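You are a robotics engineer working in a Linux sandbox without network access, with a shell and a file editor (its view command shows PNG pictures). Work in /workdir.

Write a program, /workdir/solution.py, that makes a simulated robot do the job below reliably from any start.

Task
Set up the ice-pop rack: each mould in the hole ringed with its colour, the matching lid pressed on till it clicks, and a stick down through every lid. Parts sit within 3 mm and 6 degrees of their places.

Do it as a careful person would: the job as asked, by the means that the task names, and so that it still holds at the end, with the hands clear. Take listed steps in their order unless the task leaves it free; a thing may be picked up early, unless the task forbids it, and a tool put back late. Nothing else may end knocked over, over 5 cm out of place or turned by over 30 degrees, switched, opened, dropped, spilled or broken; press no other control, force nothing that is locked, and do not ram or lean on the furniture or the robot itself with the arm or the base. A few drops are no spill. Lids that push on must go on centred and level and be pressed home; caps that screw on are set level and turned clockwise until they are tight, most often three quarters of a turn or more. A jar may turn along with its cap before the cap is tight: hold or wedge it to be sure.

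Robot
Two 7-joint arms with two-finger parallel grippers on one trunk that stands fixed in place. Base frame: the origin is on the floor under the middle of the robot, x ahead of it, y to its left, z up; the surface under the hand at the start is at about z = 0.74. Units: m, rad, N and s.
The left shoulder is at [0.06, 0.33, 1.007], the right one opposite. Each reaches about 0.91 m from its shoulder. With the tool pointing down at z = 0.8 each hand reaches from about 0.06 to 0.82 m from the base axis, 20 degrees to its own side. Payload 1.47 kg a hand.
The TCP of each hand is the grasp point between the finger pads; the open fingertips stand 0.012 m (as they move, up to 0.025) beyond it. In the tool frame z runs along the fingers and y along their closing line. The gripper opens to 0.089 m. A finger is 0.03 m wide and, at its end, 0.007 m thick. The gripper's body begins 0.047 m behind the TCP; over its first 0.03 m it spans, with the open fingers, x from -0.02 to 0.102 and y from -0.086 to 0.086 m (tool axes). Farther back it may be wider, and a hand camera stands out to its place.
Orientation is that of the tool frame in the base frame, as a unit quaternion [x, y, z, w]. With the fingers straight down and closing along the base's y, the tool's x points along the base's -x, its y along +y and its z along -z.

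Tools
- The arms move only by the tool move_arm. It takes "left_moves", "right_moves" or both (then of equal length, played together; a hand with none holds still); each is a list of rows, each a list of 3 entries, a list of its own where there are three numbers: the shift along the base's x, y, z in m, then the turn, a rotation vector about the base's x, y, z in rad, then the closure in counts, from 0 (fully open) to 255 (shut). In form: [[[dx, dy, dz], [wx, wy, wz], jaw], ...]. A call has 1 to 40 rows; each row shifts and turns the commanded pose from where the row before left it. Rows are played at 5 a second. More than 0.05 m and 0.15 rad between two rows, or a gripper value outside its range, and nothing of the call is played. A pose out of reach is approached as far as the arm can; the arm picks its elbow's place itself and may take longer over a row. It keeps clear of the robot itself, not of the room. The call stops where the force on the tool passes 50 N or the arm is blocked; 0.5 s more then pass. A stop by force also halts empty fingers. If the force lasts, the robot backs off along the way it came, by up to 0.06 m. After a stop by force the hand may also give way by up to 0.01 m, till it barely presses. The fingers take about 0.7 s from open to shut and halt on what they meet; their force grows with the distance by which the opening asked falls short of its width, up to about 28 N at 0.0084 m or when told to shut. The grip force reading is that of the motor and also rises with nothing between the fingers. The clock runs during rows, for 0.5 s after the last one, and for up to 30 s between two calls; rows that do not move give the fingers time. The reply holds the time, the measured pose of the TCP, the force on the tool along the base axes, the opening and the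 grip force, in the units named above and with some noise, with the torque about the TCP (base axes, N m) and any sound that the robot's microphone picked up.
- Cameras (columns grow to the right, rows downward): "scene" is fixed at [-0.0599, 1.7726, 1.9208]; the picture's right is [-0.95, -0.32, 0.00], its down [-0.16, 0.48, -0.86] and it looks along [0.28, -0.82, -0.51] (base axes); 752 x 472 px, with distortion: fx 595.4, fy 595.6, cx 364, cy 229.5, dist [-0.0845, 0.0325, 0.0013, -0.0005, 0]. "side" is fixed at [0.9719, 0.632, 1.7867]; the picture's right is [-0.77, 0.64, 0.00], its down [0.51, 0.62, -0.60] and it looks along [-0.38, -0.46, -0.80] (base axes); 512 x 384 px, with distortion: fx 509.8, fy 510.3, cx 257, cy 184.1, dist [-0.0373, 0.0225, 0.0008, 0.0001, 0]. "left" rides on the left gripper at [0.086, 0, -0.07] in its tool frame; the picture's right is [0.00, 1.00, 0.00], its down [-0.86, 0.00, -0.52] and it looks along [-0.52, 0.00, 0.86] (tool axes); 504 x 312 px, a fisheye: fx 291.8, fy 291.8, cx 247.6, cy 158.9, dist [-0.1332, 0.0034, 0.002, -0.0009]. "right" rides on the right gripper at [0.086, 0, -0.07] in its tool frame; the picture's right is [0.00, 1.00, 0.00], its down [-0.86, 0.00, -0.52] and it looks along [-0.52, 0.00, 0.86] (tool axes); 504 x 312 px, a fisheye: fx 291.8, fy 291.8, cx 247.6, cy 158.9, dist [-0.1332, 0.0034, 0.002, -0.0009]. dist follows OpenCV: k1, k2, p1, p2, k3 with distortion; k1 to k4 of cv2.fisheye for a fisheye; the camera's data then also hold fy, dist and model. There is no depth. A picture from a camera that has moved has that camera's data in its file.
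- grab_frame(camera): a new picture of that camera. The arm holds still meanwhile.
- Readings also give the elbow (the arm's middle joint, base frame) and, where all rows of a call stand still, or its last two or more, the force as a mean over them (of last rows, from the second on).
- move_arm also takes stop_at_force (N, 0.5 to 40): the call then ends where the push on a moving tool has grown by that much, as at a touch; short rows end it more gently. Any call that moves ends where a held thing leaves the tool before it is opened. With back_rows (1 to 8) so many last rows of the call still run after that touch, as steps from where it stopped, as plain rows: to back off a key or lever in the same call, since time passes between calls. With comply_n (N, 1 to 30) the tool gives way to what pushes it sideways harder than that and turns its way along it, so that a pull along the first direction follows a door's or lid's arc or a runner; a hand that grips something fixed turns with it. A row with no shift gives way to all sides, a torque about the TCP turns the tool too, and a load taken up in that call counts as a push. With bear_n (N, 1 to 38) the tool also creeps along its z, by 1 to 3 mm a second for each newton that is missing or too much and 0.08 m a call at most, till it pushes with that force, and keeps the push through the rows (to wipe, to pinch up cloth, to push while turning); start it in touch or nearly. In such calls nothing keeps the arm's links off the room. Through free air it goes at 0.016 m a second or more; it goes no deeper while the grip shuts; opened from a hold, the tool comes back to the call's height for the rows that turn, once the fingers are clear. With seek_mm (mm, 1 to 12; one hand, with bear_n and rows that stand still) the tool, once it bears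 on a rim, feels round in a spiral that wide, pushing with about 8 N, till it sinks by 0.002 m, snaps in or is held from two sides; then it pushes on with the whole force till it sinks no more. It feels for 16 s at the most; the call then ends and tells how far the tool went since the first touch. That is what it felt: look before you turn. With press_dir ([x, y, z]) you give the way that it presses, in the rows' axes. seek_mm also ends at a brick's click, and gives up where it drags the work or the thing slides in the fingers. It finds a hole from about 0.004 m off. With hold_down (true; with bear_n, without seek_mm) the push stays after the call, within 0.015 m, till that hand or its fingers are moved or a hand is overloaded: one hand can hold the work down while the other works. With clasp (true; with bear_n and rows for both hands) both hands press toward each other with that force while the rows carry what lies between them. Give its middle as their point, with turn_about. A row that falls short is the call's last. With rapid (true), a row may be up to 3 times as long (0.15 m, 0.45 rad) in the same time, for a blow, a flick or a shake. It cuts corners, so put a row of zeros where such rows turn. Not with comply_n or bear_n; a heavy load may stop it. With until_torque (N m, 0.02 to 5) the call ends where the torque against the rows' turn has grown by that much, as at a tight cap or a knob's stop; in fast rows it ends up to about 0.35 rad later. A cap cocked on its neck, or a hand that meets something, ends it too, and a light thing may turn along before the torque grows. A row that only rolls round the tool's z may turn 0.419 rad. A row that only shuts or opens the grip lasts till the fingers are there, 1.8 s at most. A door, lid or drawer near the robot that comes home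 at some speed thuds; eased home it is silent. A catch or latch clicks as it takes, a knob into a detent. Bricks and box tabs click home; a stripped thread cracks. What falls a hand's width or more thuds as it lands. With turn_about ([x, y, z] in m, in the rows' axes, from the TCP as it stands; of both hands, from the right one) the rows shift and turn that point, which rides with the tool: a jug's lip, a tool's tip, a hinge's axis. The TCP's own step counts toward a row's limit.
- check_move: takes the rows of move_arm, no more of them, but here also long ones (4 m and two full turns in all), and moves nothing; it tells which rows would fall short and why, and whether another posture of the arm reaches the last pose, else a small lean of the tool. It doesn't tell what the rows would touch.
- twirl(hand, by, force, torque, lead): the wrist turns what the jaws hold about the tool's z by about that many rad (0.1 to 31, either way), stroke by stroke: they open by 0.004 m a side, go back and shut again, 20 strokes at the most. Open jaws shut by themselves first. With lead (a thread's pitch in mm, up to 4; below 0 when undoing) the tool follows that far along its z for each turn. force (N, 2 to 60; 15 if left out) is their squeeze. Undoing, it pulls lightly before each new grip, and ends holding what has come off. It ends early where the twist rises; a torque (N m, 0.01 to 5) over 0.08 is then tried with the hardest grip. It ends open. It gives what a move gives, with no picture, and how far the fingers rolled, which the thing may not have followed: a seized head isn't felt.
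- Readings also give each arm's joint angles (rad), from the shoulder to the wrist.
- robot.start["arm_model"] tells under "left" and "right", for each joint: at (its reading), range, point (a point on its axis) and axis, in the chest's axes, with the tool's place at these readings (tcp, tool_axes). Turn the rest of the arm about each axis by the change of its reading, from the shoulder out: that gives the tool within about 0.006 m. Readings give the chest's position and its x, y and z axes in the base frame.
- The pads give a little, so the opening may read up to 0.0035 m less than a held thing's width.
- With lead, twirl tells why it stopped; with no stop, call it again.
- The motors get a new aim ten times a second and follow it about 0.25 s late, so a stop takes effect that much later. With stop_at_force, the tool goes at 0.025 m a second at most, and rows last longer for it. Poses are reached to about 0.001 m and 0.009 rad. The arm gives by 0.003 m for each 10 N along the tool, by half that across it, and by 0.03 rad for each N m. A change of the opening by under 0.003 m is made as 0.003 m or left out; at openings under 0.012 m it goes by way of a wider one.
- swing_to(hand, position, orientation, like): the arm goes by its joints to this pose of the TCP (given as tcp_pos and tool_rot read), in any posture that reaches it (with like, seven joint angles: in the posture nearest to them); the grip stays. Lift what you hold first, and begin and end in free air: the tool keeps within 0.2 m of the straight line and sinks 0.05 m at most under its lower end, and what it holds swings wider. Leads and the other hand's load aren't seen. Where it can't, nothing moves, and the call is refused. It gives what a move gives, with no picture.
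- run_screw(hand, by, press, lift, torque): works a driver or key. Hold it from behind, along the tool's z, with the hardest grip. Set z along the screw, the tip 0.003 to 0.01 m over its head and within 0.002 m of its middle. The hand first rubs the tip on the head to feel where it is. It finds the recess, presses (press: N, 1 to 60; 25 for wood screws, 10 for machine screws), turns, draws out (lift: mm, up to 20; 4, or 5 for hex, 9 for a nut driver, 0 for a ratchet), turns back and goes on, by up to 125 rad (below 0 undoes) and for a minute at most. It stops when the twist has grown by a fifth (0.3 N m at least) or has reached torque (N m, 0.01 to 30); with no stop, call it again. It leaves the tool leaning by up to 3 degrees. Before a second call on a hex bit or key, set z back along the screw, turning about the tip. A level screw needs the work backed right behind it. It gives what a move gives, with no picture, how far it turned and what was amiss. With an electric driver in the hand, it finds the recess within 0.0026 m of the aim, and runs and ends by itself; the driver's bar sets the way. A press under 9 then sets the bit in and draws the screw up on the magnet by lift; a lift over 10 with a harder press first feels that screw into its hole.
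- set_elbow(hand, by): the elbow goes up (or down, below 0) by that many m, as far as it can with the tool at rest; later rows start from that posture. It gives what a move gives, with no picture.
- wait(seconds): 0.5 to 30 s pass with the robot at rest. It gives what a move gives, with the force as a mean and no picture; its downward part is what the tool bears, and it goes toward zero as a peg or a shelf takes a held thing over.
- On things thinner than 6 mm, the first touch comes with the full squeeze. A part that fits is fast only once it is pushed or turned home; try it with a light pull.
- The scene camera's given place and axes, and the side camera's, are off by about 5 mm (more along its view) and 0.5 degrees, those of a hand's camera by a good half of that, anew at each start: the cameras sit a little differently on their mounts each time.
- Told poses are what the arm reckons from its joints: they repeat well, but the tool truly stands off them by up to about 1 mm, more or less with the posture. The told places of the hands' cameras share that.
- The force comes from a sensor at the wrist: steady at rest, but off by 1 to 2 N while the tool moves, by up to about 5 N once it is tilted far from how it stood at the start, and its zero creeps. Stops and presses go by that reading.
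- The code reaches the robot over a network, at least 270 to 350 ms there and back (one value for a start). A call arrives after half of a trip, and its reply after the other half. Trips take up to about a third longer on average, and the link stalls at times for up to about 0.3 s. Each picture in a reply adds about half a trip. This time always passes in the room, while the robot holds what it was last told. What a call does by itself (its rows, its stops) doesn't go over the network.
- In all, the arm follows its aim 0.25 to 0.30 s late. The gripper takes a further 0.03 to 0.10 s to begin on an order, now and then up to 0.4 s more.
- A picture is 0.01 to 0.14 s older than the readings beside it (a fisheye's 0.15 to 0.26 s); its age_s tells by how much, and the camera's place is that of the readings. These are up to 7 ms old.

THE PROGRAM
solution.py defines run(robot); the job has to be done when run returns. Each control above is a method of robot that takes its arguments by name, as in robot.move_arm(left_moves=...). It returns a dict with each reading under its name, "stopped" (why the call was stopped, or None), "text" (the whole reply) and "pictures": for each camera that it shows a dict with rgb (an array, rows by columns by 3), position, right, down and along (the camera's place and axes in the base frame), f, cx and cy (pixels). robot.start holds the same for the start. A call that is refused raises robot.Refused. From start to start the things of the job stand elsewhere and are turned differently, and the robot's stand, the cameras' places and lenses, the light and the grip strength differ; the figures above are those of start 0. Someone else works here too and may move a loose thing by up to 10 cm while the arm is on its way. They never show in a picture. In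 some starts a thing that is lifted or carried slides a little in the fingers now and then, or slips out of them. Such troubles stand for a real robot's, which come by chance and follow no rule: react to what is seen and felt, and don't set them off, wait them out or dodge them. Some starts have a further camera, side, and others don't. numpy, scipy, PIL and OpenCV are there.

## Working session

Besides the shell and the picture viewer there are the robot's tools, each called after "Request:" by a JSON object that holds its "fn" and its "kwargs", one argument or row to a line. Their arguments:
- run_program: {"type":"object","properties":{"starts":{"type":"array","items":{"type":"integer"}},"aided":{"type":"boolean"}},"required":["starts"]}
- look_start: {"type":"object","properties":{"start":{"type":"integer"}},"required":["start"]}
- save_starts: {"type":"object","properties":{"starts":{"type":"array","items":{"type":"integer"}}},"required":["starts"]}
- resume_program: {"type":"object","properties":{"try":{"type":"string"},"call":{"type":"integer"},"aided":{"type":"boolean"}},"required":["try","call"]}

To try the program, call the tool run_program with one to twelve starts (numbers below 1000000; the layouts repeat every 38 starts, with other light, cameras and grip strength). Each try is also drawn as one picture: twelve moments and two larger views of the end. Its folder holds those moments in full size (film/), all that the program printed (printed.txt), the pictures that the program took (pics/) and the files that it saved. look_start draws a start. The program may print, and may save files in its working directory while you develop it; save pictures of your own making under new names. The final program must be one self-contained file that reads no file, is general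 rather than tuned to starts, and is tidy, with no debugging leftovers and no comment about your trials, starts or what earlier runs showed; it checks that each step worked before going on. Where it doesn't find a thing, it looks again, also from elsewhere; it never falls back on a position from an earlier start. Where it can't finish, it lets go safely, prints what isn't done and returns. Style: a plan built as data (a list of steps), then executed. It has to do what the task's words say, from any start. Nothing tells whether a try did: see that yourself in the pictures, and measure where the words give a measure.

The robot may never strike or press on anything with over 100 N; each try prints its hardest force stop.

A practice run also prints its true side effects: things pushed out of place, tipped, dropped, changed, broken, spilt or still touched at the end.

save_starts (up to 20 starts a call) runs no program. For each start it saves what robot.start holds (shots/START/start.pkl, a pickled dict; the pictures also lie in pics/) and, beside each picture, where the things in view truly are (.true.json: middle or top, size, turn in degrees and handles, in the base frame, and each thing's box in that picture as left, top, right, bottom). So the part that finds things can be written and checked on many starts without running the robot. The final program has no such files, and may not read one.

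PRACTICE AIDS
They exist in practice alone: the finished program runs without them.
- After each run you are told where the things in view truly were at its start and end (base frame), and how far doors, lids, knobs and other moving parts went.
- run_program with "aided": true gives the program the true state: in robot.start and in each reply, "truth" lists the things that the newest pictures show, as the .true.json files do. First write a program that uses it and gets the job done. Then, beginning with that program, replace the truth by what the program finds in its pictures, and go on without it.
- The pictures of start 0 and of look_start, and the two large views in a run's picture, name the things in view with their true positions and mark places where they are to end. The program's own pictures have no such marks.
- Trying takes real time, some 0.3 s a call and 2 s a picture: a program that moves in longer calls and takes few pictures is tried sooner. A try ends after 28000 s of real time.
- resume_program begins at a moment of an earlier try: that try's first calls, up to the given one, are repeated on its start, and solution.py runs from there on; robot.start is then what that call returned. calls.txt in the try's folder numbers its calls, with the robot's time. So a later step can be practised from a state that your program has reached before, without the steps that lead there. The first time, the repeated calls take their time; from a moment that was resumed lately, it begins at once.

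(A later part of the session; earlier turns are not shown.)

View /workdir/v/a.png

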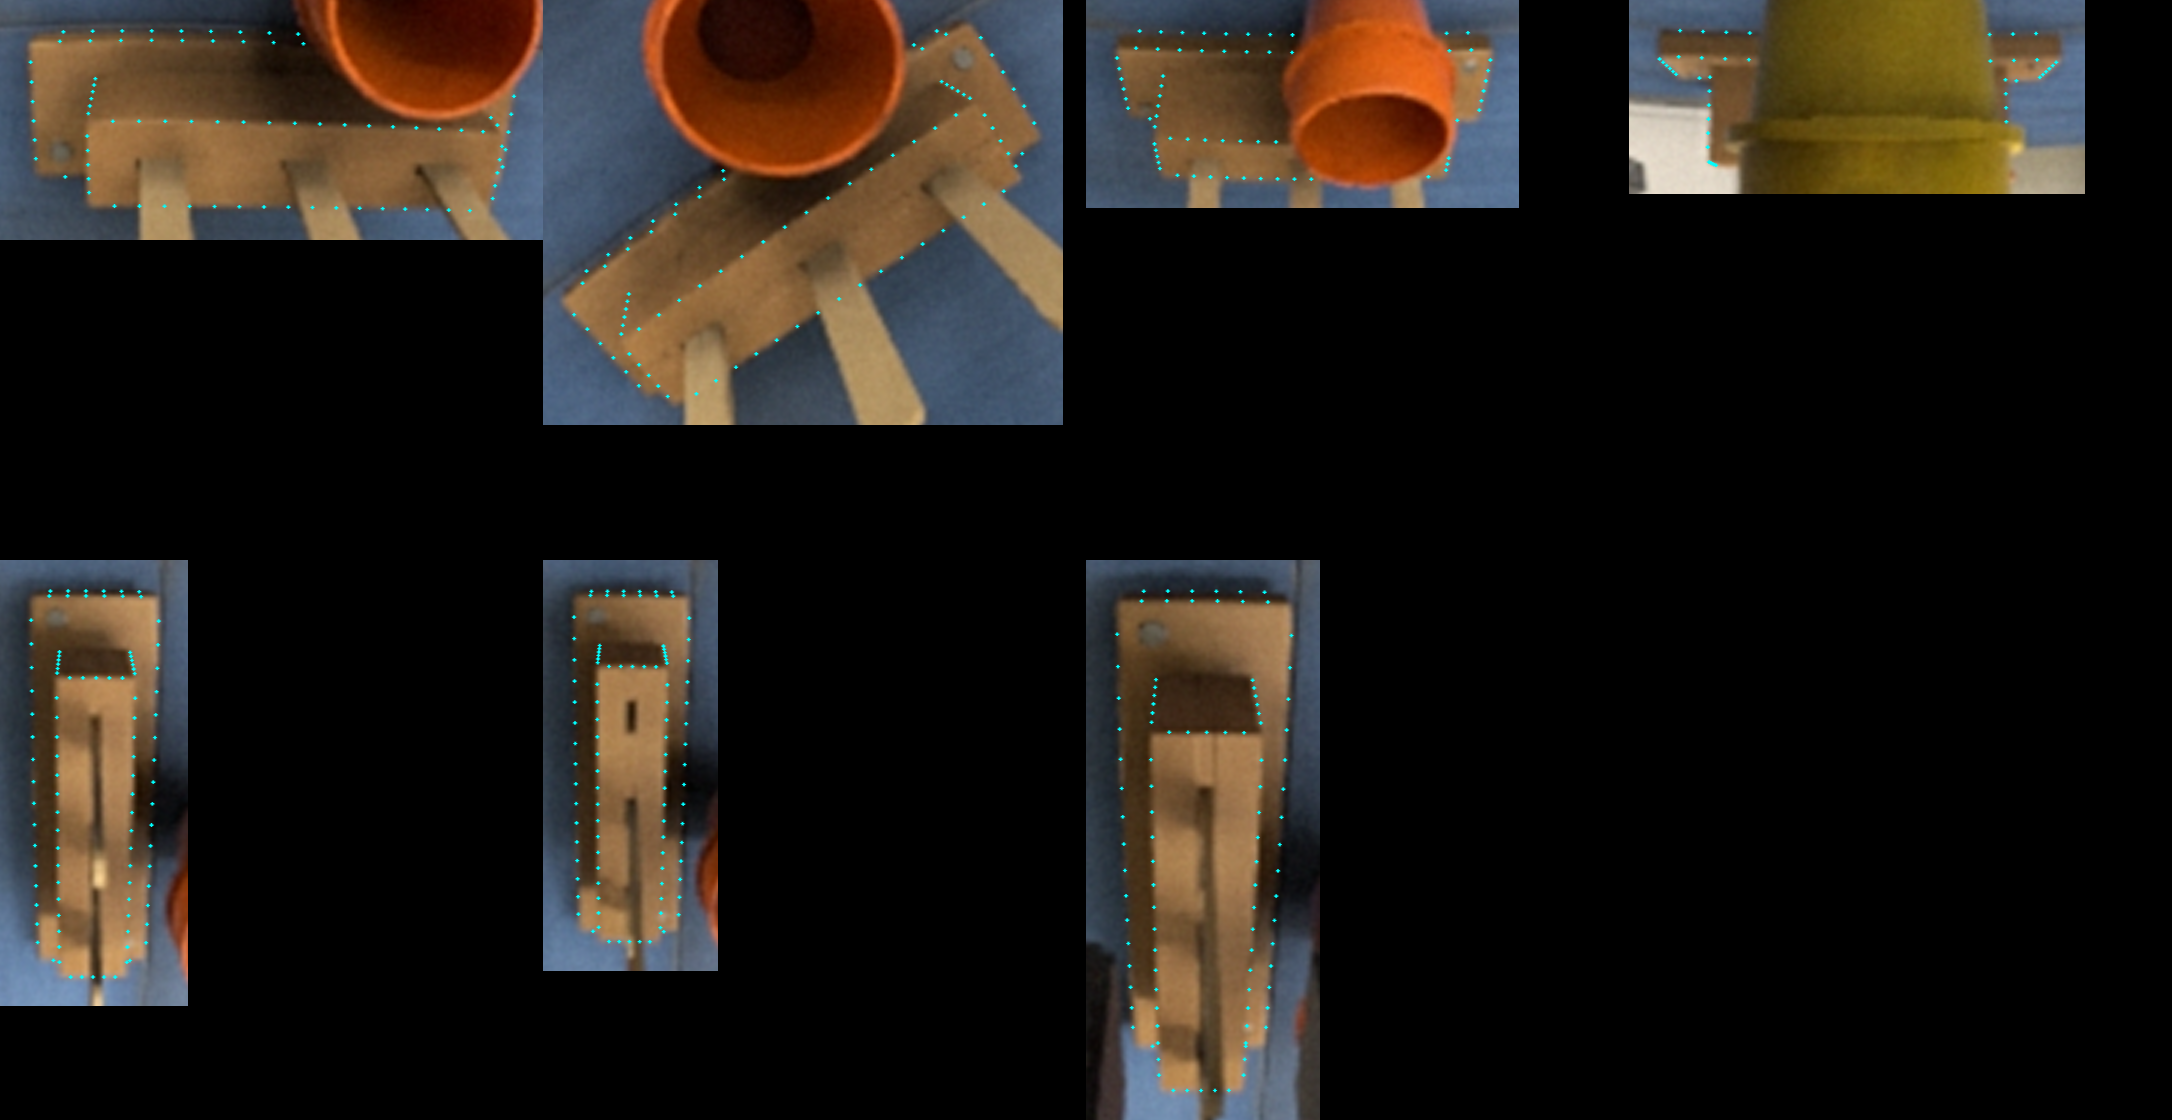

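```bash
cd /workdir && ls -la . src runs && cat src/10_geom.py && cat dev.py && cat xlib.py
```

```text
.:
total 120
drwxr-xr-x  8 agent agent 4096 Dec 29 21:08 .
drwxr-xr-x 22 root  root  4096 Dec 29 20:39 ..
-rw-r--r--  1 agent agent 1379 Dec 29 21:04 a.txt
-rw-r--r--  1 agent agent  823 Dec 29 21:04 cal_1.0_cam.pkl
-rw-r--r--  1 agent agent  823 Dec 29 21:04 cal_2.2_cam.pkl
-rw-r--r--  1 agent agent  823 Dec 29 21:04 cal_2.2_tool.pkl
-rw-r--r--  1 agent agent  463 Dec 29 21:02 cal_df.pkl
-rw-r--r--  1 agent agent  268 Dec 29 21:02 cal_fixed.pkl
-rw-r--r--  1 agent agent  463 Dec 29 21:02 cal_pose.pkl
-rw-r--r--  1 agent agent  949 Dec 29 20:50 cam.py
-rw-r--r--  1 agent agent 4588 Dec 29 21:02 dev.py
-rw-r--r--  1 agent agent  542 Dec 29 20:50 m1.py
-rw-r--r--  1 agent agent 1499 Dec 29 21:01 m2.py
-rw-r--r--  1 agent agent 1258 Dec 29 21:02 m3.py
-rw-r--r--  1 agent agent 1990 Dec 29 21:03 m4.py
-rw-r--r--  1 agent agent 2661 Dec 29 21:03 m5.py
-rw-r--r--  1 agent agent  369 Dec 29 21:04 m6.py
-rw-r--r--  1 agent agent 1029 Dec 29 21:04 m7.py
-rw-r--r--  1 agent agent 1720 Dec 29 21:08 m8.py
drwxr-xr-x  2 agent agent 4096 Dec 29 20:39 pics
drwxr-xr-x  5 agent agent 4096 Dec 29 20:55 runs
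drwxr-xr-x 40 agent agent 4096 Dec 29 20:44 shots
-rw-r--r--  1 agent agent 4065 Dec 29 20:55 solution.py
drwxr-xr-x  2 agent agent 4096 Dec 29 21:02 src
drwxr-xr-x  3 agent agent 4096 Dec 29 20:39 start0
-rw-r--r--  1 agent agent  675 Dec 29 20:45 truth.py
-rw-r--r--  1 agent agent  605 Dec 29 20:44 up.py
drwxr-xr-x  2 agent agent 4096 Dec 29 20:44 v
-rw-r--r--  1 agent agent 2606 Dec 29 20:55 xlib.py

runs:
total 20
drwxr-xr-x 5 agent agent 4096 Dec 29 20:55 .
drwxr-xr-x 8 agent agent 4096 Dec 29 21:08 ..
drwxr-xr-x 4 agent agent 4096 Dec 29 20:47 003_start0
drwxr-xr-x 4 agent agent 4096 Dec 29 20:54 004_start0
drwxr-xr-x 4 agent agent 4096 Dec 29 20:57 005_start0

src:
total 16
drwxr-xr-x 2 agent agent 4096 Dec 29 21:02 .
drwxr-xr-x 8 agent agent 4096 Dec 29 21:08 ..
-rw-r--r-- 1 agent agent 6188 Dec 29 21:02 10_geom.py
# ----------------------------------------------------------------- geometry

UP = np.array([0.0, 0.0, 1.0])


def rigid(turn=(0, 0, 0), shift=(0, 0, 0)):
    """A 4 x 4 pose from a rotation vector and a shift."""
    pose = np.eye(4)
    pose[:3, :3] = cv2.Rodrigues(np.array(turn, float))[0]
    pose[:3, 3] = shift
    return pose


def level(x, y, z, yaw=0.0):
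    return rigid((0, 0, yaw), (x, y, z))


def shifted(pose, shift):
    return rigid(shift=shift) @ pose


def inverse(pose):
    back = np.eye(4)
    back[:3, :3] = pose[:3, :3].T
    back[:3, 3] = -pose[:3, 3] @ pose[:3, :3]
    return back


def carry(pose, points):
    return np.asarray(points, float) @ pose[:3, :3].T + pose[:3, 3]


def turn_of(matrix):
    return Rotation.from_matrix(matrix[:3, :3]).as_rotvec()


def yaw_of(pose):
    return np.arctan2(pose[1, 0], pose[0, 0])


def lean_of(pose):
    return np.arccos(np.clip(pose[2, 2], -1, 1))


def wrap(angle, period=2 * np.pi):
    return (angle + period / 2) % period - period / 2


def norm(vectors):
    return np.linalg.norm(vectors, axis=-1)


def unit(vectors):
    return vectors / (norm(vectors)[..., None] + 1e-12)


def box(xs, ys, zs):
    return np.array(list(itertools.product(xs, ys, zs)), float)


class Shape:
    """A solid made of turned profiles and convex blocks, with its sharp edges (built in mm)."""

    def __init__(self):
        self.bands = np.zeros((0, 4))
        self.blocks = []
        self.points = np.zeros((0, 3))
        self.tangents = np.zeros((0, 3))
        self.corners = np.zeros((0, 3))

    def lathe(self, profile):
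        profile = np.array(profile, float) / 1000
        self.bands = np.vstack([self.bands, np.hstack([profile[:-1], profile[1:]])])
        angles = np.linspace(0, 2 * np.pi, 16, endpoint=False)
        for r, z in profile:
            ring = np.c_[r * np.cos(angles), r * np.sin(angles), np.full(16, z)]
            self.corners = np.vstack([self.corners, ring])
        return self

    def block(self, corners):
        corners = np.array(corners, float) / 1000
        self.blocks.append(np.unique(ConvexHull(corners).equations.round(7), axis=0))
        self.corners = np.vstack([self.corners, corners])
        return self

    def circle(self, r, z, centre=(0, 0), count=48):
        angles = np.linspace(0, 2 * np.pi, count, endpoint=False)
        cos, sin = np.cos(angles), np.sin(angles)
        points = np.c_[centre[0] + r * cos, centre[1] + r * sin, np.full(count, z)]
        return self._edges(points, np.c_[-sin, cos, 0 * cos])

    def line(self, a, b, count):
        a, b = np.array(a, float), np.array(b, float)
        parts = (np.arange(count) + 1.0) / (count + 1)
        return self._edges(a + parts[:, None] * (b - a), np.tile(unit(b - a), (count, 1)))

    def rectangle(self, xs, ys, z, counts):
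        for y in ys:
            self.line((xs[0], y, z), (xs[1], y, z), counts[0])
        for x in xs:
            self.line((x, ys[0], z), (x, ys[1], z), counts[1])
        return self

    def _edges(self, points, tangents):
        self.points = np.vstack([self.points, points / 1000])
        self.tangents = np.vstack([self.tangents, tangents])
        return self

    def outline(self, eye):
        """The sharp edges, and the lines where the turned walls curve out of the eye's sight."""
        points, tangents = [self.points], [self.tangents]
        far, bearing = np.hypot(eye[0], eye[1]), np.arctan2(eye[1], eye[0])
        for r0, z0, r1, z1 in self.bands[self.bands[:, 3] - self.bands[:, 1] > 0.008]:
            cos = (r0 + (r1 - r0) / (z1 - z0) * (eye[2] - z0)) / (far + 1e-9)
            if abs(cos) < 0.95:
                parts = np.linspace(0.1, 0.9, int((z1 - z0) / 0.004) + 2)[:, None]
                for angle in bearing + np.arccos(cos) * np.array([-1, 1]):
                    a = np.array([r0 * np.cos(angle), r0 * np.sin(angle), z0])
                    b = np.array([r1 * np.cos(angle), r1 * np.sin(angle), z1])
                    points.append(a + parts * (b - a))
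                    tangents.append(np.tile(unit(b - a), (len(parts), 1)))
        return np.vstack(points), np.vstack(tangents)

    def hit(self, eye, rays):
        """How far along each ray the solid is first met, in ray lengths (inf for a miss)."""
        first = np.full(len(rays), np.inf)
        low, high = self.corners.min(0), self.corners.max(0)
        to_middle = (low + high) / 2 - eye
        near = norm(np.cross(unit(rays), to_middle)) < norm(high - low) / 2
        rays, found = rays[near], first[near]
        with np.errstate(all="ignore"):
            for r0, z0, r1, z1 in self.bands:
                if z0 == z1:
                    t = (z0 - eye[2]) / rays[:, 2]
                    r = norm(eye[:2] + t[:, None] * rays[:, :2])
                    found = np.where((t > 0) & ((r - r0) * (r - r1) <= 0), np.minimum(found, t), found)
                    continue
                slope = (r1 - r0) / (z1 - z0)
                r_eye, r_ray = r0 + slope * (eye[2] - z0), slope * rays[:, 2]
                a = rays[:, 0] ** 2 + rays[:, 1] ** 2 - r_ray ** 2
                b = rays[:, :2] @ eye[:2] - r_eye * r_ray
                root = np.sqrt(b * b - a * (eye[:2] @ eye[:2] - r_eye ** 2))
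                for t in ((-b - root) / a, (-b + root) / a):
                    z = eye[2] + t * rays[:, 2]
                    found = np.where((t > 0) & ((z - z0) * (z - z1) <= 0), np.minimum(found, t), found)
            for planes in self.blocks:
                speed = rays @ planes[:, :3].T + 1e-15
                t = -(planes[:, :3] @ eye + planes[:, 3]) / speed
                enter = np.where(speed < 0, t, -np.inf).max(1)
                leave = np.where(speed > 0, t, np.inf).min(1)
                found = np.where((enter > 0) & (enter < leave), np.minimum(found, enter), found)
        first[near] = found
        return first


def first_hit(solids, eye, rays):
    """The nearest of several (shape, pose) pairs along each ray from the eye."""
    first = np.full(len(rays), np.inf)
    for shape, pose in solids:
        first = np.minimum(first, shape.hit((eye - pose[:3, 3]) @ pose[:3, :3], rays @ pose[:3, :3]))
    return first


import itertools, numpy as np, cv2, pickle
from scipy.spatial.transform import Rotation
from scipy.spatial import ConvexHull
from scipy.optimize import least_squares
exec(open('src/10_geom.py').read())
class V:
    def __init__(s,f):
        d=pickle.load(open(f,'rb')); p,st=d[0],d[1]; s.p=p; s.name=f; s.st=st
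        s.told=np.eye(4); R=np.array([p['right'],p['down'],p['along']]).T; u,_,vt=np.linalg.svd(R); s.told[:3,:3]=u@vt; s.told[:3,3]=p['position']
        s.h=min(('left','right'),key=lambda h:norm(np.array(st[h+'_tcp_pos'])-p['position']))
        s.tool=np.eye(4); s.tool[:3,:3]=Rotation.from_quat(st[s.h+'_tool_rot']).as_matrix(); s.tool[:3,3]=st[s.h+'_tcp_pos']
        s.w=st[s.h+'_gripper_width']
        s.im=cv2.GaussianBlur(p['rgb'].astype(np.float32),(0,0),0.6)
    def proj(s,cam,P,df=0):
        p=s.p; Q=(P-cam[:3,3])@cam[:3,:3]
        r=np.hypot(Q[...,0],Q[...,1])+1e-12; th=np.arctan2(r,Q[...,2]); k=p['dist']; t2=th*th
        d=th*(1+t2*(k[0]+t2*(k[1]+t2*(k[2]+t2*k[3]))))*(1+df)
        return np.stack([p['cx']+p['f']*d*Q[...,0]/r,p['cy']+p['fy']*d*Q[...,1]/r],-1)
    def match(s,uv,n,R):
        t=np.arange(-R-1,R+1.01,0.25); q=(uv[:,None]+t[None,:,None]*n[:,None]).astype(np.float32)
        pr=cv2.remap(s.im,q[...,0],q[...,1],cv2.INTER_CUBIC)
        g=norm(pr[:,4:]-pr[:,:-4]); t=t[2:-2]
        pk=(g[:,1:-1]>=g[:,:-2])&(g[:,1:-1]>=g[:,2:])
        sc=np.where(pk,g[:,1:-1]/(1+(t[1:-1]/R)**2),0); i=sc.argmax(1)+1; a=np.arange(len(uv))
        l,c,r=g[a,i-1],g[a,i],g[a,i+1]
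        off=t[i]+0.25*0.5*(l-r)/(l-2*c+r-1e-6)
        return off,np.where(sc.max(1)>0,c,0)
def finger_guess(w):
    S=Shape(); w=w*500; tip=25-13*max(0,(w-10)/34.4)**2.4
    for s in(1,-1):
        S.block(box((-16,16),(s*(w-1),s*(w+9)),(tip+1,tip-45))).block(box((-16,16),(s*(w-1),s*(w+14)),(tip-12,tip-45))).block(box((-20,20),(s*(w-1),s*(w+45)),(tip-34,tip-80)))
    return S
def solve(views,build,x0,Rs=(6,4,3,2,1.5,1.5),prior=None,scale=None,thr=5):
    """build(x,k)->(cam,[(shape,pose)...],occluders,df)"""
    x=np.array(x0,float); scale=np.ones(len(x)) if scale is None else np.array(scale,float)
    for R in Rs:
        C=[]
        for k,v in enumerate(views):
            cam,objs,occ,df=build(x,k)
            for j,(sh,T) in enumerate(objs):
                P,Tn=sh.outline(carry(inverse(T),cam[:3,3])); P=carry(T,P); Tn=Tn@T[:3,:3].T
                D=P-cam[:3,3]; ok=first_hit(objs+occ+[(finger_guess(v.w),v.tool)],cam[:3,3],D)>1-0.0015/norm(D)
                uv=v.proj(cam,P,df); t=unit(v.proj(cam,P+1e-4*Tn,df)-uv); n=np.c_[-t[:,1],t[:,0]]
                ok&=(uv[:,0]>8)&(uv[:,0]<496)&(uv[:,1]>8)&(uv[:,1]<304)&(np.hypot(uv[:,0]-248,uv[:,1]-159)<245)
                off,g=v.match(uv,n,R); ok&=g>thr
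                C.append((k,j,np.flatnonzero(ok),(uv+off[:,None]*n)[ok],n[ok],len(P)))
        def res(x,split=False):
            out=[];B={}
            for k,j,idx,tg,n,N in C:
                if k not in B: B[k]=build(x,k)
                cam,objs,occ,df=B[k]; sh,T=objs[j]
                P=sh.outline(carry(inverse(T),cam[:3,3]))[0]
                out.append(((views[k].proj(cam,carry(T,P[idx]),df)-tg)*n).sum(1) if len(P)==N else np.zeros(len(idx)))
            if split: return out
            if prior is not None: out.append(prior(x))
            return np.concatenate(out)
        x=least_squares(lambda y:res(x+y*scale),np.zeros(len(x)),loss='cauchy',f_scale=R/5,diff_step=None,max_nfev=6,jac=lambda y:np.array([(res(x+(y+1e-2*e)*scale)-res(x+y*scale))/1e-2 for e in np.eye(len(x))]).T).x*scale+x
    r=res(x,True)
    return x,[(c[0],c[1],len(a),round(float(np.median(abs(a))),2) if len(a) else 0) for c,a in zip(C,r)]
def draw(v,cam,objs,occ=[],df=0,s=4,crop=True):
    im=cv2.resize(v.p['rgb'][:,:,::-1],None,fx=s,fy=s,interpolation=cv2.INTER_CUBIC); U=[]
    for sh,T in objs:
        P=carry(T,sh.outline(carry(inverse(T),cam[:3,3]))[0]); D=P-cam[:3,3]
        ok=first_hit(objs+occ+[(finger_guess(v.w),v.tool)],cam[:3,3],D)>1-0.0015/norm(D)
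        uv=(v.proj(cam,P[ok],df)+0.5)*s-0.5; U.append(uv)
        for u in uv: cv2.circle(im,tuple(np.round(u*16).astype(int)),20,(255,255,0),-1,cv2.LINE_AA,4)
    if crop:
        U=np.vstack(U); a=np.maximum(U.min(0)-30,0).astype(int); b=(U.max(0)+30).astype(int); im=im[a[1]:b[1],a[0]:b[0]]
    return im
def mont(ims,cols,out):
    H=max(i.shape[0] for i in ims); W=max(i.shape[1] for i in ims); rows=(len(ims)+cols-1)//cols
    M=np.zeros((rows*H,cols*W,3),np.uint8)
    for k,i in enumerate(ims): M[k//cols*H:k//cols*H+i.shape[0],k%cols*W:k%cols*W+i.shape[1]]=i
    cv2.imwrite(out,M)
import numpy as np, pickle, cv2
from scipy.spatial.transform import Rotation as Rot
DOWN=Rot.from_quat([0,1,0,0])
def yaw(a,pitch=0): return Rot.from_euler('z',a,degrees=True)*Rot.from_euler('y',-pitch,degrees=True)*DOWN
class X:
    def __init__(s,robot):
        s.r=robot; s.st=robot.start; s.n=0
        s.jaw={h:0 if s.st[h+'_gripper_width']>0.087 else 255 for h in('left','right')}; s.yaw={'left':0,'right':0}
    def pose(s,h): return np.array(s.st[h+'_tcp_pos']),Rot.from_quat(s.st[h+'_tool_rot'])
    def say(s,h,tag):
        st=s.st
        extra=[l for l in st['text'].split('\n') if not l.startswith(('left_','right_','chest','t:','left j','right j','truth'))]
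        print(tag,'t',st['t'],st[h+'_tcp_pos'],'F',st[h+'_force'],'w',st[h+'_gripper_width'],st[h+'_grip_force'],'el',st[h+'_elbow'][2],'q7',st[h+'_joint angles'][6],str(st['stopped'])[:60],[e[:100] for e in extra if not e.startswith('stopped')],[k for k in st if k not in s.r.start and 'allow' not in k])
    def go(s,h,p=None,a=None,pitch=0,jaw=None,step=0.04,hold=1,**kw):
        p0,R0=s.pose(h); p=p0 if p is None else np.array(p)
        if a is None: a=s.yaw[h]
        if jaw is not None: s.jaw[h]=jaw
        Rt=yaw(a,pitch); da=np.radians(a-s.yaw[h]); s.yaw[h]=a
        res=(R0.inv()*Rot.from_rotvec([0,0,-da])*Rt).as_rotvec(); d=p-p0
        n=max(1,int(np.ceil(max(np.linalg.norm(d)/step,(abs(da)+np.linalg.norm(res))/0.14))))
        Rs=[Rot.from_rotvec([0,0,da*i/n])*R0*Rot.from_rotvec(res*i/n) for i in range(n+1)]
        rows=[[list(d/n),list((Rs[i+1]*Rs[i].inv()).as_rotvec()),s.jaw[h]] for i in range(n)]+[[[0,0,0],[0,0,0],s.jaw[h]]]*hold
        for i in range(0,len(rows),40): s.st=s.r.move_arm(**{h+'_moves':rows[i:i+40]},**kw)
        s.say(h,'go '+str(np.round(p,4)))
        return s.st
    def rel(s,h,d,n=1,jaw=None,hold=0,**kw):
        if jaw is not None: s.jaw[h]=jaw
        rows=[[list(np.array(d)/n),[0,0,0],s.jaw[h]]]*n+[[[0,0,0],[0,0,0],s.jaw[h]]]*hold
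        s.st=s.r.move_arm(**{h+'_moves':rows},**kw); s.say(h,'rel '+str(d)+str(kw))
    def grip(s,h,jaw): s.rel(h,[0,0,0],jaw=jaw,hold=2)
    def snap(s,c,name):
        g=s.r.grab_frame(camera=c); p=g['pictures'][c]
        pickle.dump((p,{k:v for k,v in s.st.items() if k not in('pictures',)},g.get('truth')),open(name+'.pkl','wb'))
        cv2.imwrite(name+'.png',p['rgb'][:,:,::-1])
        s.truth=g.get('truth'); s.keys=list(g)
        return p
    def tr(s,*names):
        for i,t in enumerate(s.truth or []):
            if any(n in t['name'] for n in names): print('   T',i,t['name'],t['centre'],t['yaw'],t['tilt'],t['foot_top_z'])
```

View /workdir/start0/pics/000_side.png

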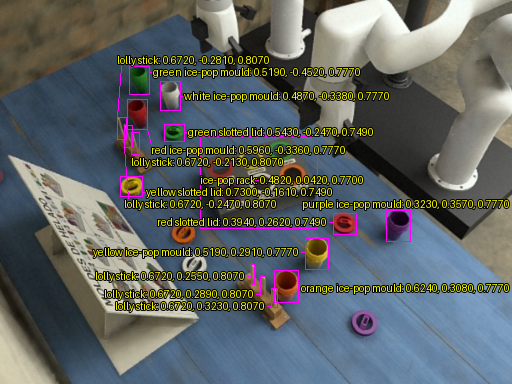

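```bash
cd /workdir && cat solution.py && cat truth.py up.py && cat m3.py m5.py && ls runs/004_start0 runs/005_start0 && python -c "
import pickle
d=pickle.load(open('shots/3/start.pkl','rb'))
print(d.keys()); print(d['text']); print({k:v for k,v in d['pictures']['left'].items() if k!='rgb'}); print(d['arm_model'])
"
```

```text
import numpy as np, pickle, cv2
from scipy.spatial.transform import Rotation as Rot
DOWN=Rot.from_quat([0,1,0,0])
def yaw(a,pitch=0): return Rot.from_euler('z',a,degrees=True)*Rot.from_euler('y',-pitch,degrees=True)*DOWN
class X:
    def __init__(s,robot):
        s.r=robot; s.st=robot.start; s.n=0
        s.jaw={h:0 if s.st[h+'_gripper_width']>0.087 else 255 for h in('left','right')}; s.yaw={'left':0,'right':0}
    def pose(s,h): return np.array(s.st[h+'_tcp_pos']),Rot.from_quat(s.st[h+'_tool_rot'])
    def say(s,h,tag):
        st=s.st
        extra=[l for l in st['text'].split('\n') if not l.startswith(('left_','right_','chest','t:','left j','right j','truth'))]
        print(tag,'t',st['t'],st[h+'_tcp_pos'],'F',st[h+'_force'],'w',st[h+'_gripper_width'],st[h+'_grip_force'],'el',st[h+'_elbow'][2],'q7',st[h+'_joint angles'][6],str(st['stopped'])[:60],[e[:100] for e in extra if not e.startswith('stopped')],[k for k in st if k not in s.r.start and 'allow' not in k])
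    def go(s,h,p=None,a=None,pitch=0,jaw=None,step=0.04,hold=1,**kw):
        p0,R0=s.pose(h); p=p0 if p is None else np.array(p)
        if a is None: a=s.yaw[h]
        if jaw is not None: s.jaw[h]=jaw
        Rt=yaw(a,pitch); da=np.radians(a-s.yaw[h]); s.yaw[h]=a
        res=(R0.inv()*Rot.from_rotvec([0,0,-da])*Rt).as_rotvec(); d=p-p0
        n=max(1,int(np.ceil(max(np.linalg.norm(d)/step,(abs(da)+np.linalg.norm(res))/0.14))))
        Rs=[Rot.from_rotvec([0,0,da*i/n])*R0*Rot.from_rotvec(res*i/n) for i in range(n+1)]
        rows=[[list(d/n),list((Rs[i+1]*Rs[i].inv()).as_rotvec()),s.jaw[h]] for i in range(n)]+[[[0,0,0],[0,0,0],s.jaw[h]]]*hold
        for i in range(0,len(rows),40): s.st=s.r.move_arm(**{h+'_moves':rows[i:i+40]},**kw)
        s.say(h,'go '+str(np.round(p,4)))
        return s.st
    def rel(s,h,d,n=1,jaw=None,hold=0,**kw):
        if jaw is not None: s.jaw[h]=jaw
        rows=[[list(np.array(d)/n),[0,0,0],s.jaw[h]]]*n+[[[0,0,0],[0,0,0],s.jaw[h]]]*hold
        s.st=s.r.move_arm(**{h+'_moves':rows},**kw); s.say(h,'rel '+str(d)+str(kw))
    def grip(s,h,jaw): s.rel(h,[0,0,0],jaw=jaw,hold=2)
    def snap(s,c,name):
        g=s.r.grab_frame(camera=c); p=g['pictures'][c]
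        pickle.dump((p,{k:v for k,v in s.st.items() if k not in('pictures',)},g.get('truth')),open(name+'.pkl','wb'))
        cv2.imwrite(name+'.png',p['rgb'][:,:,::-1])
        s.truth=g.get('truth'); s.keys=list(g)
        return p
    def tr(s,*names):
        for i,t in enumerate(s.truth or []):
            if any(n in t['name'] for n in names): print('   T',i,t['name'],t['centre'],t['yaw'],t['tilt'],t['foot_top_z'])
def run(robot):
    x=X(robot); h='right'
    x.go('left',[0.40,0.50,1.05],20)
    ra=np.radians(160); A=np.array([[np.cos(ra),-np.sin(ra)],[np.sin(ra),np.cos(ra)]])
    hole=np.array([0.482,0.042])+A@[0.08,0.046]
    x.go(h,[0.519,-0.452,0.92],-180)
    x.go(h,[0.519,-0.452,0.822]); x.grip(h,255)
    x.go(h,[0.519,-0.452,0.92])
    x.go(h,[*hole,0.92]); x.snap(h,'m3'); x.tr('green ice')
    x.go(h,[*hole,0.84]); x.rel(h,[0,0,-0.02],10,stop_at_force=4)
    x.grip(h,80); x.go(h,[*hole,0.9]); x.snap(h,'m5'); x.tr('green ice','rack')
    x.go(h,[0.543,-0.247,0.9],-200,jaw=0); x.snap(h,'l0')
    x.go(h,[0.543,-0.247,0.7635]); x.grip(h,255); x.snap(h,'l1'); x.tr('green sl')
    x.go(h,[0.543,-0.247,0.9]); 
    x.go(h,[*hole,0.88],-130); x.snap(h,'l3'); x.tr('green sl')
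    for off in ([0.004,0],[0.003,0],[0.002,0],[0,0.003],[0,0.002]):
        x.go(h,[*(hole+off),0.853]); x.rel(h,[0,0,-0.02],10,stop_at_force=3)
    x.go(h,[*hole,0.853]); x.rel(h,[0,0,-0.02],10,stop_at_force=3); x.snap(h,'l4'); x.tr('green sl')
    for i in range(12):
        x.rel(h,[0,0,-0.002],hold=2)
        if x.st[h+'_force'][2]>33: break
    x.snap(h,'l5'); x.tr('green sl','green ice')
    x.rel(h,[0,0,0.002*(i+1)],4,hold=2)
    x.rel(h,[0,0,0.02],4,hold=2); x.snap(h,'l5b'); x.tr('green sl','green ice')
    x.rel(h,[0,0,-0.025],10,stop_at_force=3)
    x.grip(h,60); x.go(h,[*hole,0.9]); x.snap(h,'l6'); x.tr('green sl','green ice','rack')
    print(x.st['text'][:1500])
import json,glob
def things(s):
    T={}
    for f in sorted(glob.glob(f'shots/{s}/pics/*.true.json')):
        for t in json.load(open(f))['things']:
            T[(t['name'],tuple(t['centre']))]=t
    return list(T.values())
if __name__=='__main__':
  import pickle
  for s in range(38):
    d=pickle.load(open(f'shots/{s}/start.pkl','rb'))
    print('==',s,d['left_tcp_pos'],d['right_tcp_pos'],d['chest position'],list(d['pictures']))
    print('; '.join(f"{t['name'].replace('ice-pop ','').replace('slotted ','').replace('lolly ','')} {t['centre']} {t['yaw']:.0f}"+(f" T{t['tilt']}" if t['tilt']>1 else '') for t in sorted(things(s),key=lambda t:t['name'].split()[-1])))
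import sys,cv2,numpy as np
# usage: up.py out scale file[:x0,y0,x1,y1] ... 
out=sys.argv[1]; s=float(sys.argv[2]); cols=int(sys.argv[3]); ims=[]
for a in sys.argv[4:]:
    f,*r=a.split(':'); im=cv2.imread(f)
    if r:
        x0,y0,x1,y1=map(int,r[0].split(',')); im=im[y0:y1,x0:x1]
    ims.append(cv2.resize(im,None,fx=s,fy=s,interpolation=cv2.INTER_CUBIC))
H=max(i.shape[0] for i in ims); W=max(i.shape[1] for i in ims)
rows=(len(ims)+cols-1)//cols
M=np.zeros((rows*H,cols*W,3),np.uint8)
for k,i in enumerate(ims):
    M[k//cols*H:k//cols*H+i.shape[0],k%cols*W:k%cols*W+i.shape[1]]=i
cv2.imwrite(out,M)
from dev import *
np.set_printoptions(suppress=True,linewidth=200,precision=4)
R='runs/004_start0/'
views=[V(R+f+'.pkl') for f in 'cal30 cal90 cal150 cal210 cal270 calp'.split()]+[V('runs/003_start0/rack1.pkl'),V('runs/003_start0/lid0.pkl')]
for v in views: print((inverse(v.tool)@v.told)[:3,3]*1000,turn_of(inverse(v.tool)@v.told))
import functools
@functools.cache
def rack(ro,ri,px,py):
    S=Shape().block(box((-123,123),(-92,80),(-60,0)))
    for i in(-1,0,1):
        for j in(-.5,.5): S.circle(ro,0,(i*px,j*py)).circle(ri,0,(i*px,j*py))
    return S
for mode in('fixed','pose','df'):
    def build(x,k):
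        cam=views[k].told@rigid(x[0:3],x[3:6])
        cam=shifted(cam,x[15+3*k:18+3*k]) if mode!='fixed' else cam
        return cam,[(rack(*x[10:14]),level(*x[6:10]))],[],x[14] if mode=='df' else 0
    n=0 if mode=='fixed' else 3*len(views)
    x0=np.r_[np.zeros(6),0.480,0.0364,0.80,np.radians(160),31.5,22,80,80,0,np.zeros(n)]
    x,st=solve(views,build,x0,scale=np.r_[[.003]*3,[.001]*3,.001,.001,.001,.01,1,1,1,1,.01,[.001]*n],prior=lambda x:np.r_[x[15:]/0.002,x[14]*10,(x[8]-.8)/.01])
    print(mode,x[:3],x[3:6]*1000,x[6:9],np.degrees(x[9]),x[10:15],x[15:].reshape(-1,3).T*1000,st,sep='\n')
    pickle.dump(x,open('cal_'+mode+'.pkl','wb'))
from dev import *
import functools,sys
np.set_printoptions(suppress=True,linewidth=220,precision=2)
c=pickle.load(open('cal_pose.pkl','rb'))
R='runs/004_start0/'; R3='runs/003_start0/'
@functools.cache
def lid(ro,zs,rt,zt,ri,bw,b0,b1,zb,fx,fy):
    S=Shape().lathe([(24,0),(ro,0),(ro,zs),(rt,zt),(ri,zt),(ri,zt-2),(24,zt-2),(24,0)])
    S.block(np.vstack([box((-b0,b0),(-bw,bw),(zt,)),box((-b1,b1),(-bw,bw),(zb,))]))
    S.circle(ro,0).circle(rt,zt).circle(ri,zt).rectangle((-b1,b1),(-bw,bw),zb,(5,3)).rectangle((-b0,b0),(-bw,bw),zt,(0,3)).rectangle((-fx,fx),(-fy,fy),zb,(4,2))
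    for sy in(1,-1): S.line((-b0,sy*bw,zt-2),(b0,sy*bw,zt-2),8)
    for sx in(1,-1):
        for sy in(1,-1): S.line((sx*b0,sy*bw,zt),(sx*b1,sy*bw,zb),3)
    return S
@functools.cache
def mould(rb,rc,z0,rk,z1,ru,ri,zt):
    S=Shape().lathe([(0,0),(rb,0),(rc,z0),(rk,z0),(rk,z1),(ru,z1),(ru,zt),(ri,zt),(ri,z1),(rb-1,3),(0,3)])
    return S.circle(rb,0).circle(rk,z0).circle(rk,z1).circle(ru,z1).circle(ru,zt).circle(ri,zt)
@functools.cache
def rack(ro,ri):
    S=Shape().block(box((-123,123),(-92,80),(-60,0)))
    for i in(-1,0,1):
        for j in(-.5,.5): S.circle(ro,0,(i*80,j*80),24).circle(ri,0,(i*80,j*80),24)
    return S
L=[(R+f,'r') for f in 'cal30 cal90 cal150 cal210 cal270 calp'.split()]+[(R3+'rack1','r'),(R3+'lid0','rlm'),(R3+'lid1','l'),(R3+'lid2','l'),(R3+'lid3','l'),(R+'l0','l'),(R3+'mould0','m'),(R3+'mould1','m'),(R3+'mould2','m'),(R+'m0','m')]
views=[V(f+'.pkl') for f,_ in L]
gam=float(sys.argv[1]); src=sys.argv[2]
M=rigid([-0.4264,-0.4264,1.5283],[0.0863,0,-0.069])
for v in views:
    v.im=cv2.GaussianBlur(255*(v.p['rgb'].astype(np.float32)/255)**gam,(0,0),0.6)
    if src=='tool': v.told=v.tool@M
def build(x,k):
    o=[]
    if 'r' in L[k][1]: o.append((rack(*x[10:12]),level(*x[6:10])))
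    if 'l' in L[k][1]: o.append((lid(*x[15:26]),level(x[12],x[13],0.74,x[14])))
    if 'm' in L[k][1]: o.append((mould(*x[28:36]),level(x[26],x[27],0.74)))
    return shifted(views[k].told@rigid(x[:3],x[3:6]),x[36+3*k:39+3*k]),o,[],0
n=3*len(views)
x0=np.r_[c[:10],31,22.3,0.393,0.262,np.radians(-50),26.6,11,26,12,17.7,5.6,19,9.6,19,7.6,3.6,0.519,0.291,16.8,22,50,26,53,23.3,21.6,74,np.zeros(n)]
x,st=solve(views,build,x0,Rs=(4,3,2,2,1.5,1.5),thr=5/gam**1.5,scale=np.r_[[.003]*3,[.001]*6,.01,1,1,.001,.001,.01,[1]*11,.001,.001,[1]*8,[.001]*n],prior=lambda x:np.r_[x[36:]/0.0005,(x[16]-11)*3,(x[8]-.8)/.0002])
print('cam',x[:6]*1000,'\nrack',x[6:9]*1000,np.degrees(x[9]),x[10:12],'\nlid',x[12:14]*1000,np.degrees(x[14]),x[15:26],'\nmould',x[26:28]*1000,x[28:36]);print(x[36:].reshape(-1,3).T*1000,[s[3] for s in st])
pickle.dump(x,open(f'cal_{gam}_{src}.pkl','wb'))
runs/004_start0:
cal150.pkl
cal150.png
cal210.pkl
cal210.png
cal270.pkl
cal270.png
cal30.pkl
cal30.png
cal90.pkl
cal90.png
calls.txt
calp.pkl
calp.png
film
film.png
jaw0.pkl
jaw0.png
jaw110.pkl
jaw110.png
jaw180.pkl
jaw180.png
jaw245.pkl
jaw245.png
jaw60.pkl
jaw60.png
l0.pkl
l0.png
l1.pkl
l1.png
l2.pkl
l2.png
l3.pkl
l3.png
l4.pkl
l4.png
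l5.pkl
l5.png
l6.pkl
l6.png
m0.pkl
m0.png
m1.pkl
m1.png
m2.pkl
m2.png
m3.pkl
m3.png
m4.pkl
m4.png
m5.pkl
m5.png
pics
printed.txt
s0.pkl
s0.png
s1.pkl
s1.png
s2.pkl
s2.png
s3.pkl
s3.png
s4.pkl
s4.png
s5.pkl
s5.png
s6.pkl
s6.png
s7.pkl
s7.png
s8.pkl
s8.png
solution.py

runs/005_start0:
calls.txt
film
film.png
l0.pkl
l0.png
l1.pkl
l1.png
l3.pkl
l3.png
l4.pkl
l4.png
l5.pkl
l5.png
l5b.pkl
l5b.png
l6.pkl
l6.png
m3.pkl
m3.png
m5.pkl
m5.png
pics
printed.txt
solution.py
dict_keys(['stopped', 'text', 't', 'left_tcp_pos', 'left_tool_rot', 'left_force', 'left_ft_torque', 'left_gripper_width', 'left_grip_force', 'left_joint angles', 'left_elbow', 'right_tcp_pos', 'right_tool_rot', 'right_force', 'right_ft_torque', 'right_gripper_width', 'right_grip_force', 'right_joint angles', 'right_elbow', 'chest position', 'chest axes', 'pictures', 'arm_model'])
t: 0.0
left_tcp_pos: [0.4439, 0.1321, 1.0275]
left_tool_rot: [0.0, 1.0, 0.0, -0.001]
left_force: [0.0, 0.0, 0.0]
left_ft_torque: [0.0, 0.0, 0.0]
left_gripper_width: 0.0887
left_grip_force: 0.1
left_joint angles: [0.85, -0.168, -0.347, 2.037, -0.058, 1.264, -2.616]
left_elbow: [0.073, 0.3419, 1.3041]
right_tcp_pos: [0.3305, -0.6252, 1.0184]
right_tool_rot: [0.0, 1.0, 0.0, 0.0]
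right_force: [0.0, 0.0, 0.0]
right_ft_torque: [0.0, 0.0, 0.0]
right_gripper_width: 0.0887
right_grip_force: 0.1
right_joint angles: [-0.768, -0.26, -0.054, 2.162, -0.016, 1.239, 2.327]
right_elbow: [0.0401, -0.315, 1.3042]
chest position: [0.0001, 0.0, 1.0071]
chest axes: [[1.0, -0.0002, 0.0], [0.0002, 1.0, 0.0], [0.0, 0.0, 1.0]]
{'position': array([0.357 , 0.1329, 1.0961]), 'right': array([-1.2e-03,  1.0e+00, -5.0e-04]), 'down': array([0.8562, 0.0012, 0.5167]), 'along': array([ 5.167e-01,  1.000e-04, -8.562e-01]), 'f': 291.8, 'cx': 247.6, 'cy': 158.9, 'fy': 291.8, 'dist': array([-0.1332,  0.0034,  0.002 , -0.0009]), 'model': 'fisheye', 'age_s': 0.223}
{'left': {'at': [0.85015, -0.16773, -0.34662, 2.03662, -0.05847, 1.26379, -2.61625], 'range': [[-3.05433, 3.05433], [-2.02458, 2.05949], [-3.05433, 3.05433], [-0.05236, 3.15905], [-3.05433, 3.05433], [-1.65806, 3.10669], [-3.05433, 3.05433]], 'point': [[0.06, 0.33, 0.0], [0.06, 0.33, 0.0], [0.0277, 0.3668, 0.2889], [0.0732, 0.342, 0.2971], [0.3781, 0.1703, 0.2672], [0.3781, 0.1703, 0.2672], [0.4438, 0.1321, 0.1702]], 'axis': [[0.0, 0.0, -1.0], [0.7514, 0.6598, 0.0], [0.1102, -0.1255, -0.986], [0.4857, 0.8723, -0.0567], [-0.8243, 0.4786, 0.3026], [0.5018, 0.865, -0.0011], [0.0009, 0.0007, 1.0]], 'slides': [False, False, False, False, False, False, False], 'tcp': [0.4436, 0.132, 0.0204], 'tool_axes': [[-1.0, 0.0003, 0.0009], [0.0003, 1.0, -0.0007], [-0.0009, -0.0007, -1.0]]}, 'right': {'at': [-0.76812, -0.26023, -0.05428, 2.16229, -0.01518, 1.23953, 2.326], 'range': [[-3.05433, 3.05433], [-2.02458, 2.05949], [-3.05433, 3.05433], [-0.05236, 3.15905], [-3.05433, 3.05433], [-1.65806, 3.10669], [-3.05433, 3.05433]], 'point': [[0.06, -0.33, 0.0], [0.06, -0.33, 0.0], [0.0058, -0.2776, 0.2831], [0.0402, -0.3149, 0.2966], [0.2786, -0.5699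, 0.2584], [0.2786, -0.5699, 0.2584], [0.3306, -0.6252, 0.1614]], 'axis': [[0.0, 0.0, 1.0], [0.6948, 0.7192, 0.0], [-0.1851, 0.1788, 0.9663], [0.7315, 0.6817, 0.014], [0.6479, -0.6886, -0.3256], [0.7282, 0.6854, -0.0003], [-0.0005, 0.0, -1.0]], 'slides': [False, False, False, False, False, False, False], 'tcp': [0.3306, -0.6252, 0.0116], 'tool_axes': [[-1.0, 0.0001, 0.0005], [0.0001, 1.0, 0.0], [-0.0005, 0.0, -1.0]]}}
```

```bash
cd /workdir && python up.py v/a.png 1 3 shots/0/pics/000_left.png shots/0/pics/000_right.png shots/3/pics/000_left.png shots/3/pics/000_right.png shots/7/pics/000_left.png shots/7/pics/000_right.png shots/12/pics/000_left.png shots/12/pics/000_right.png shots/21/pics/000_left.png; ls v | head -50
```

```text
a.png
b.png
c.png
```

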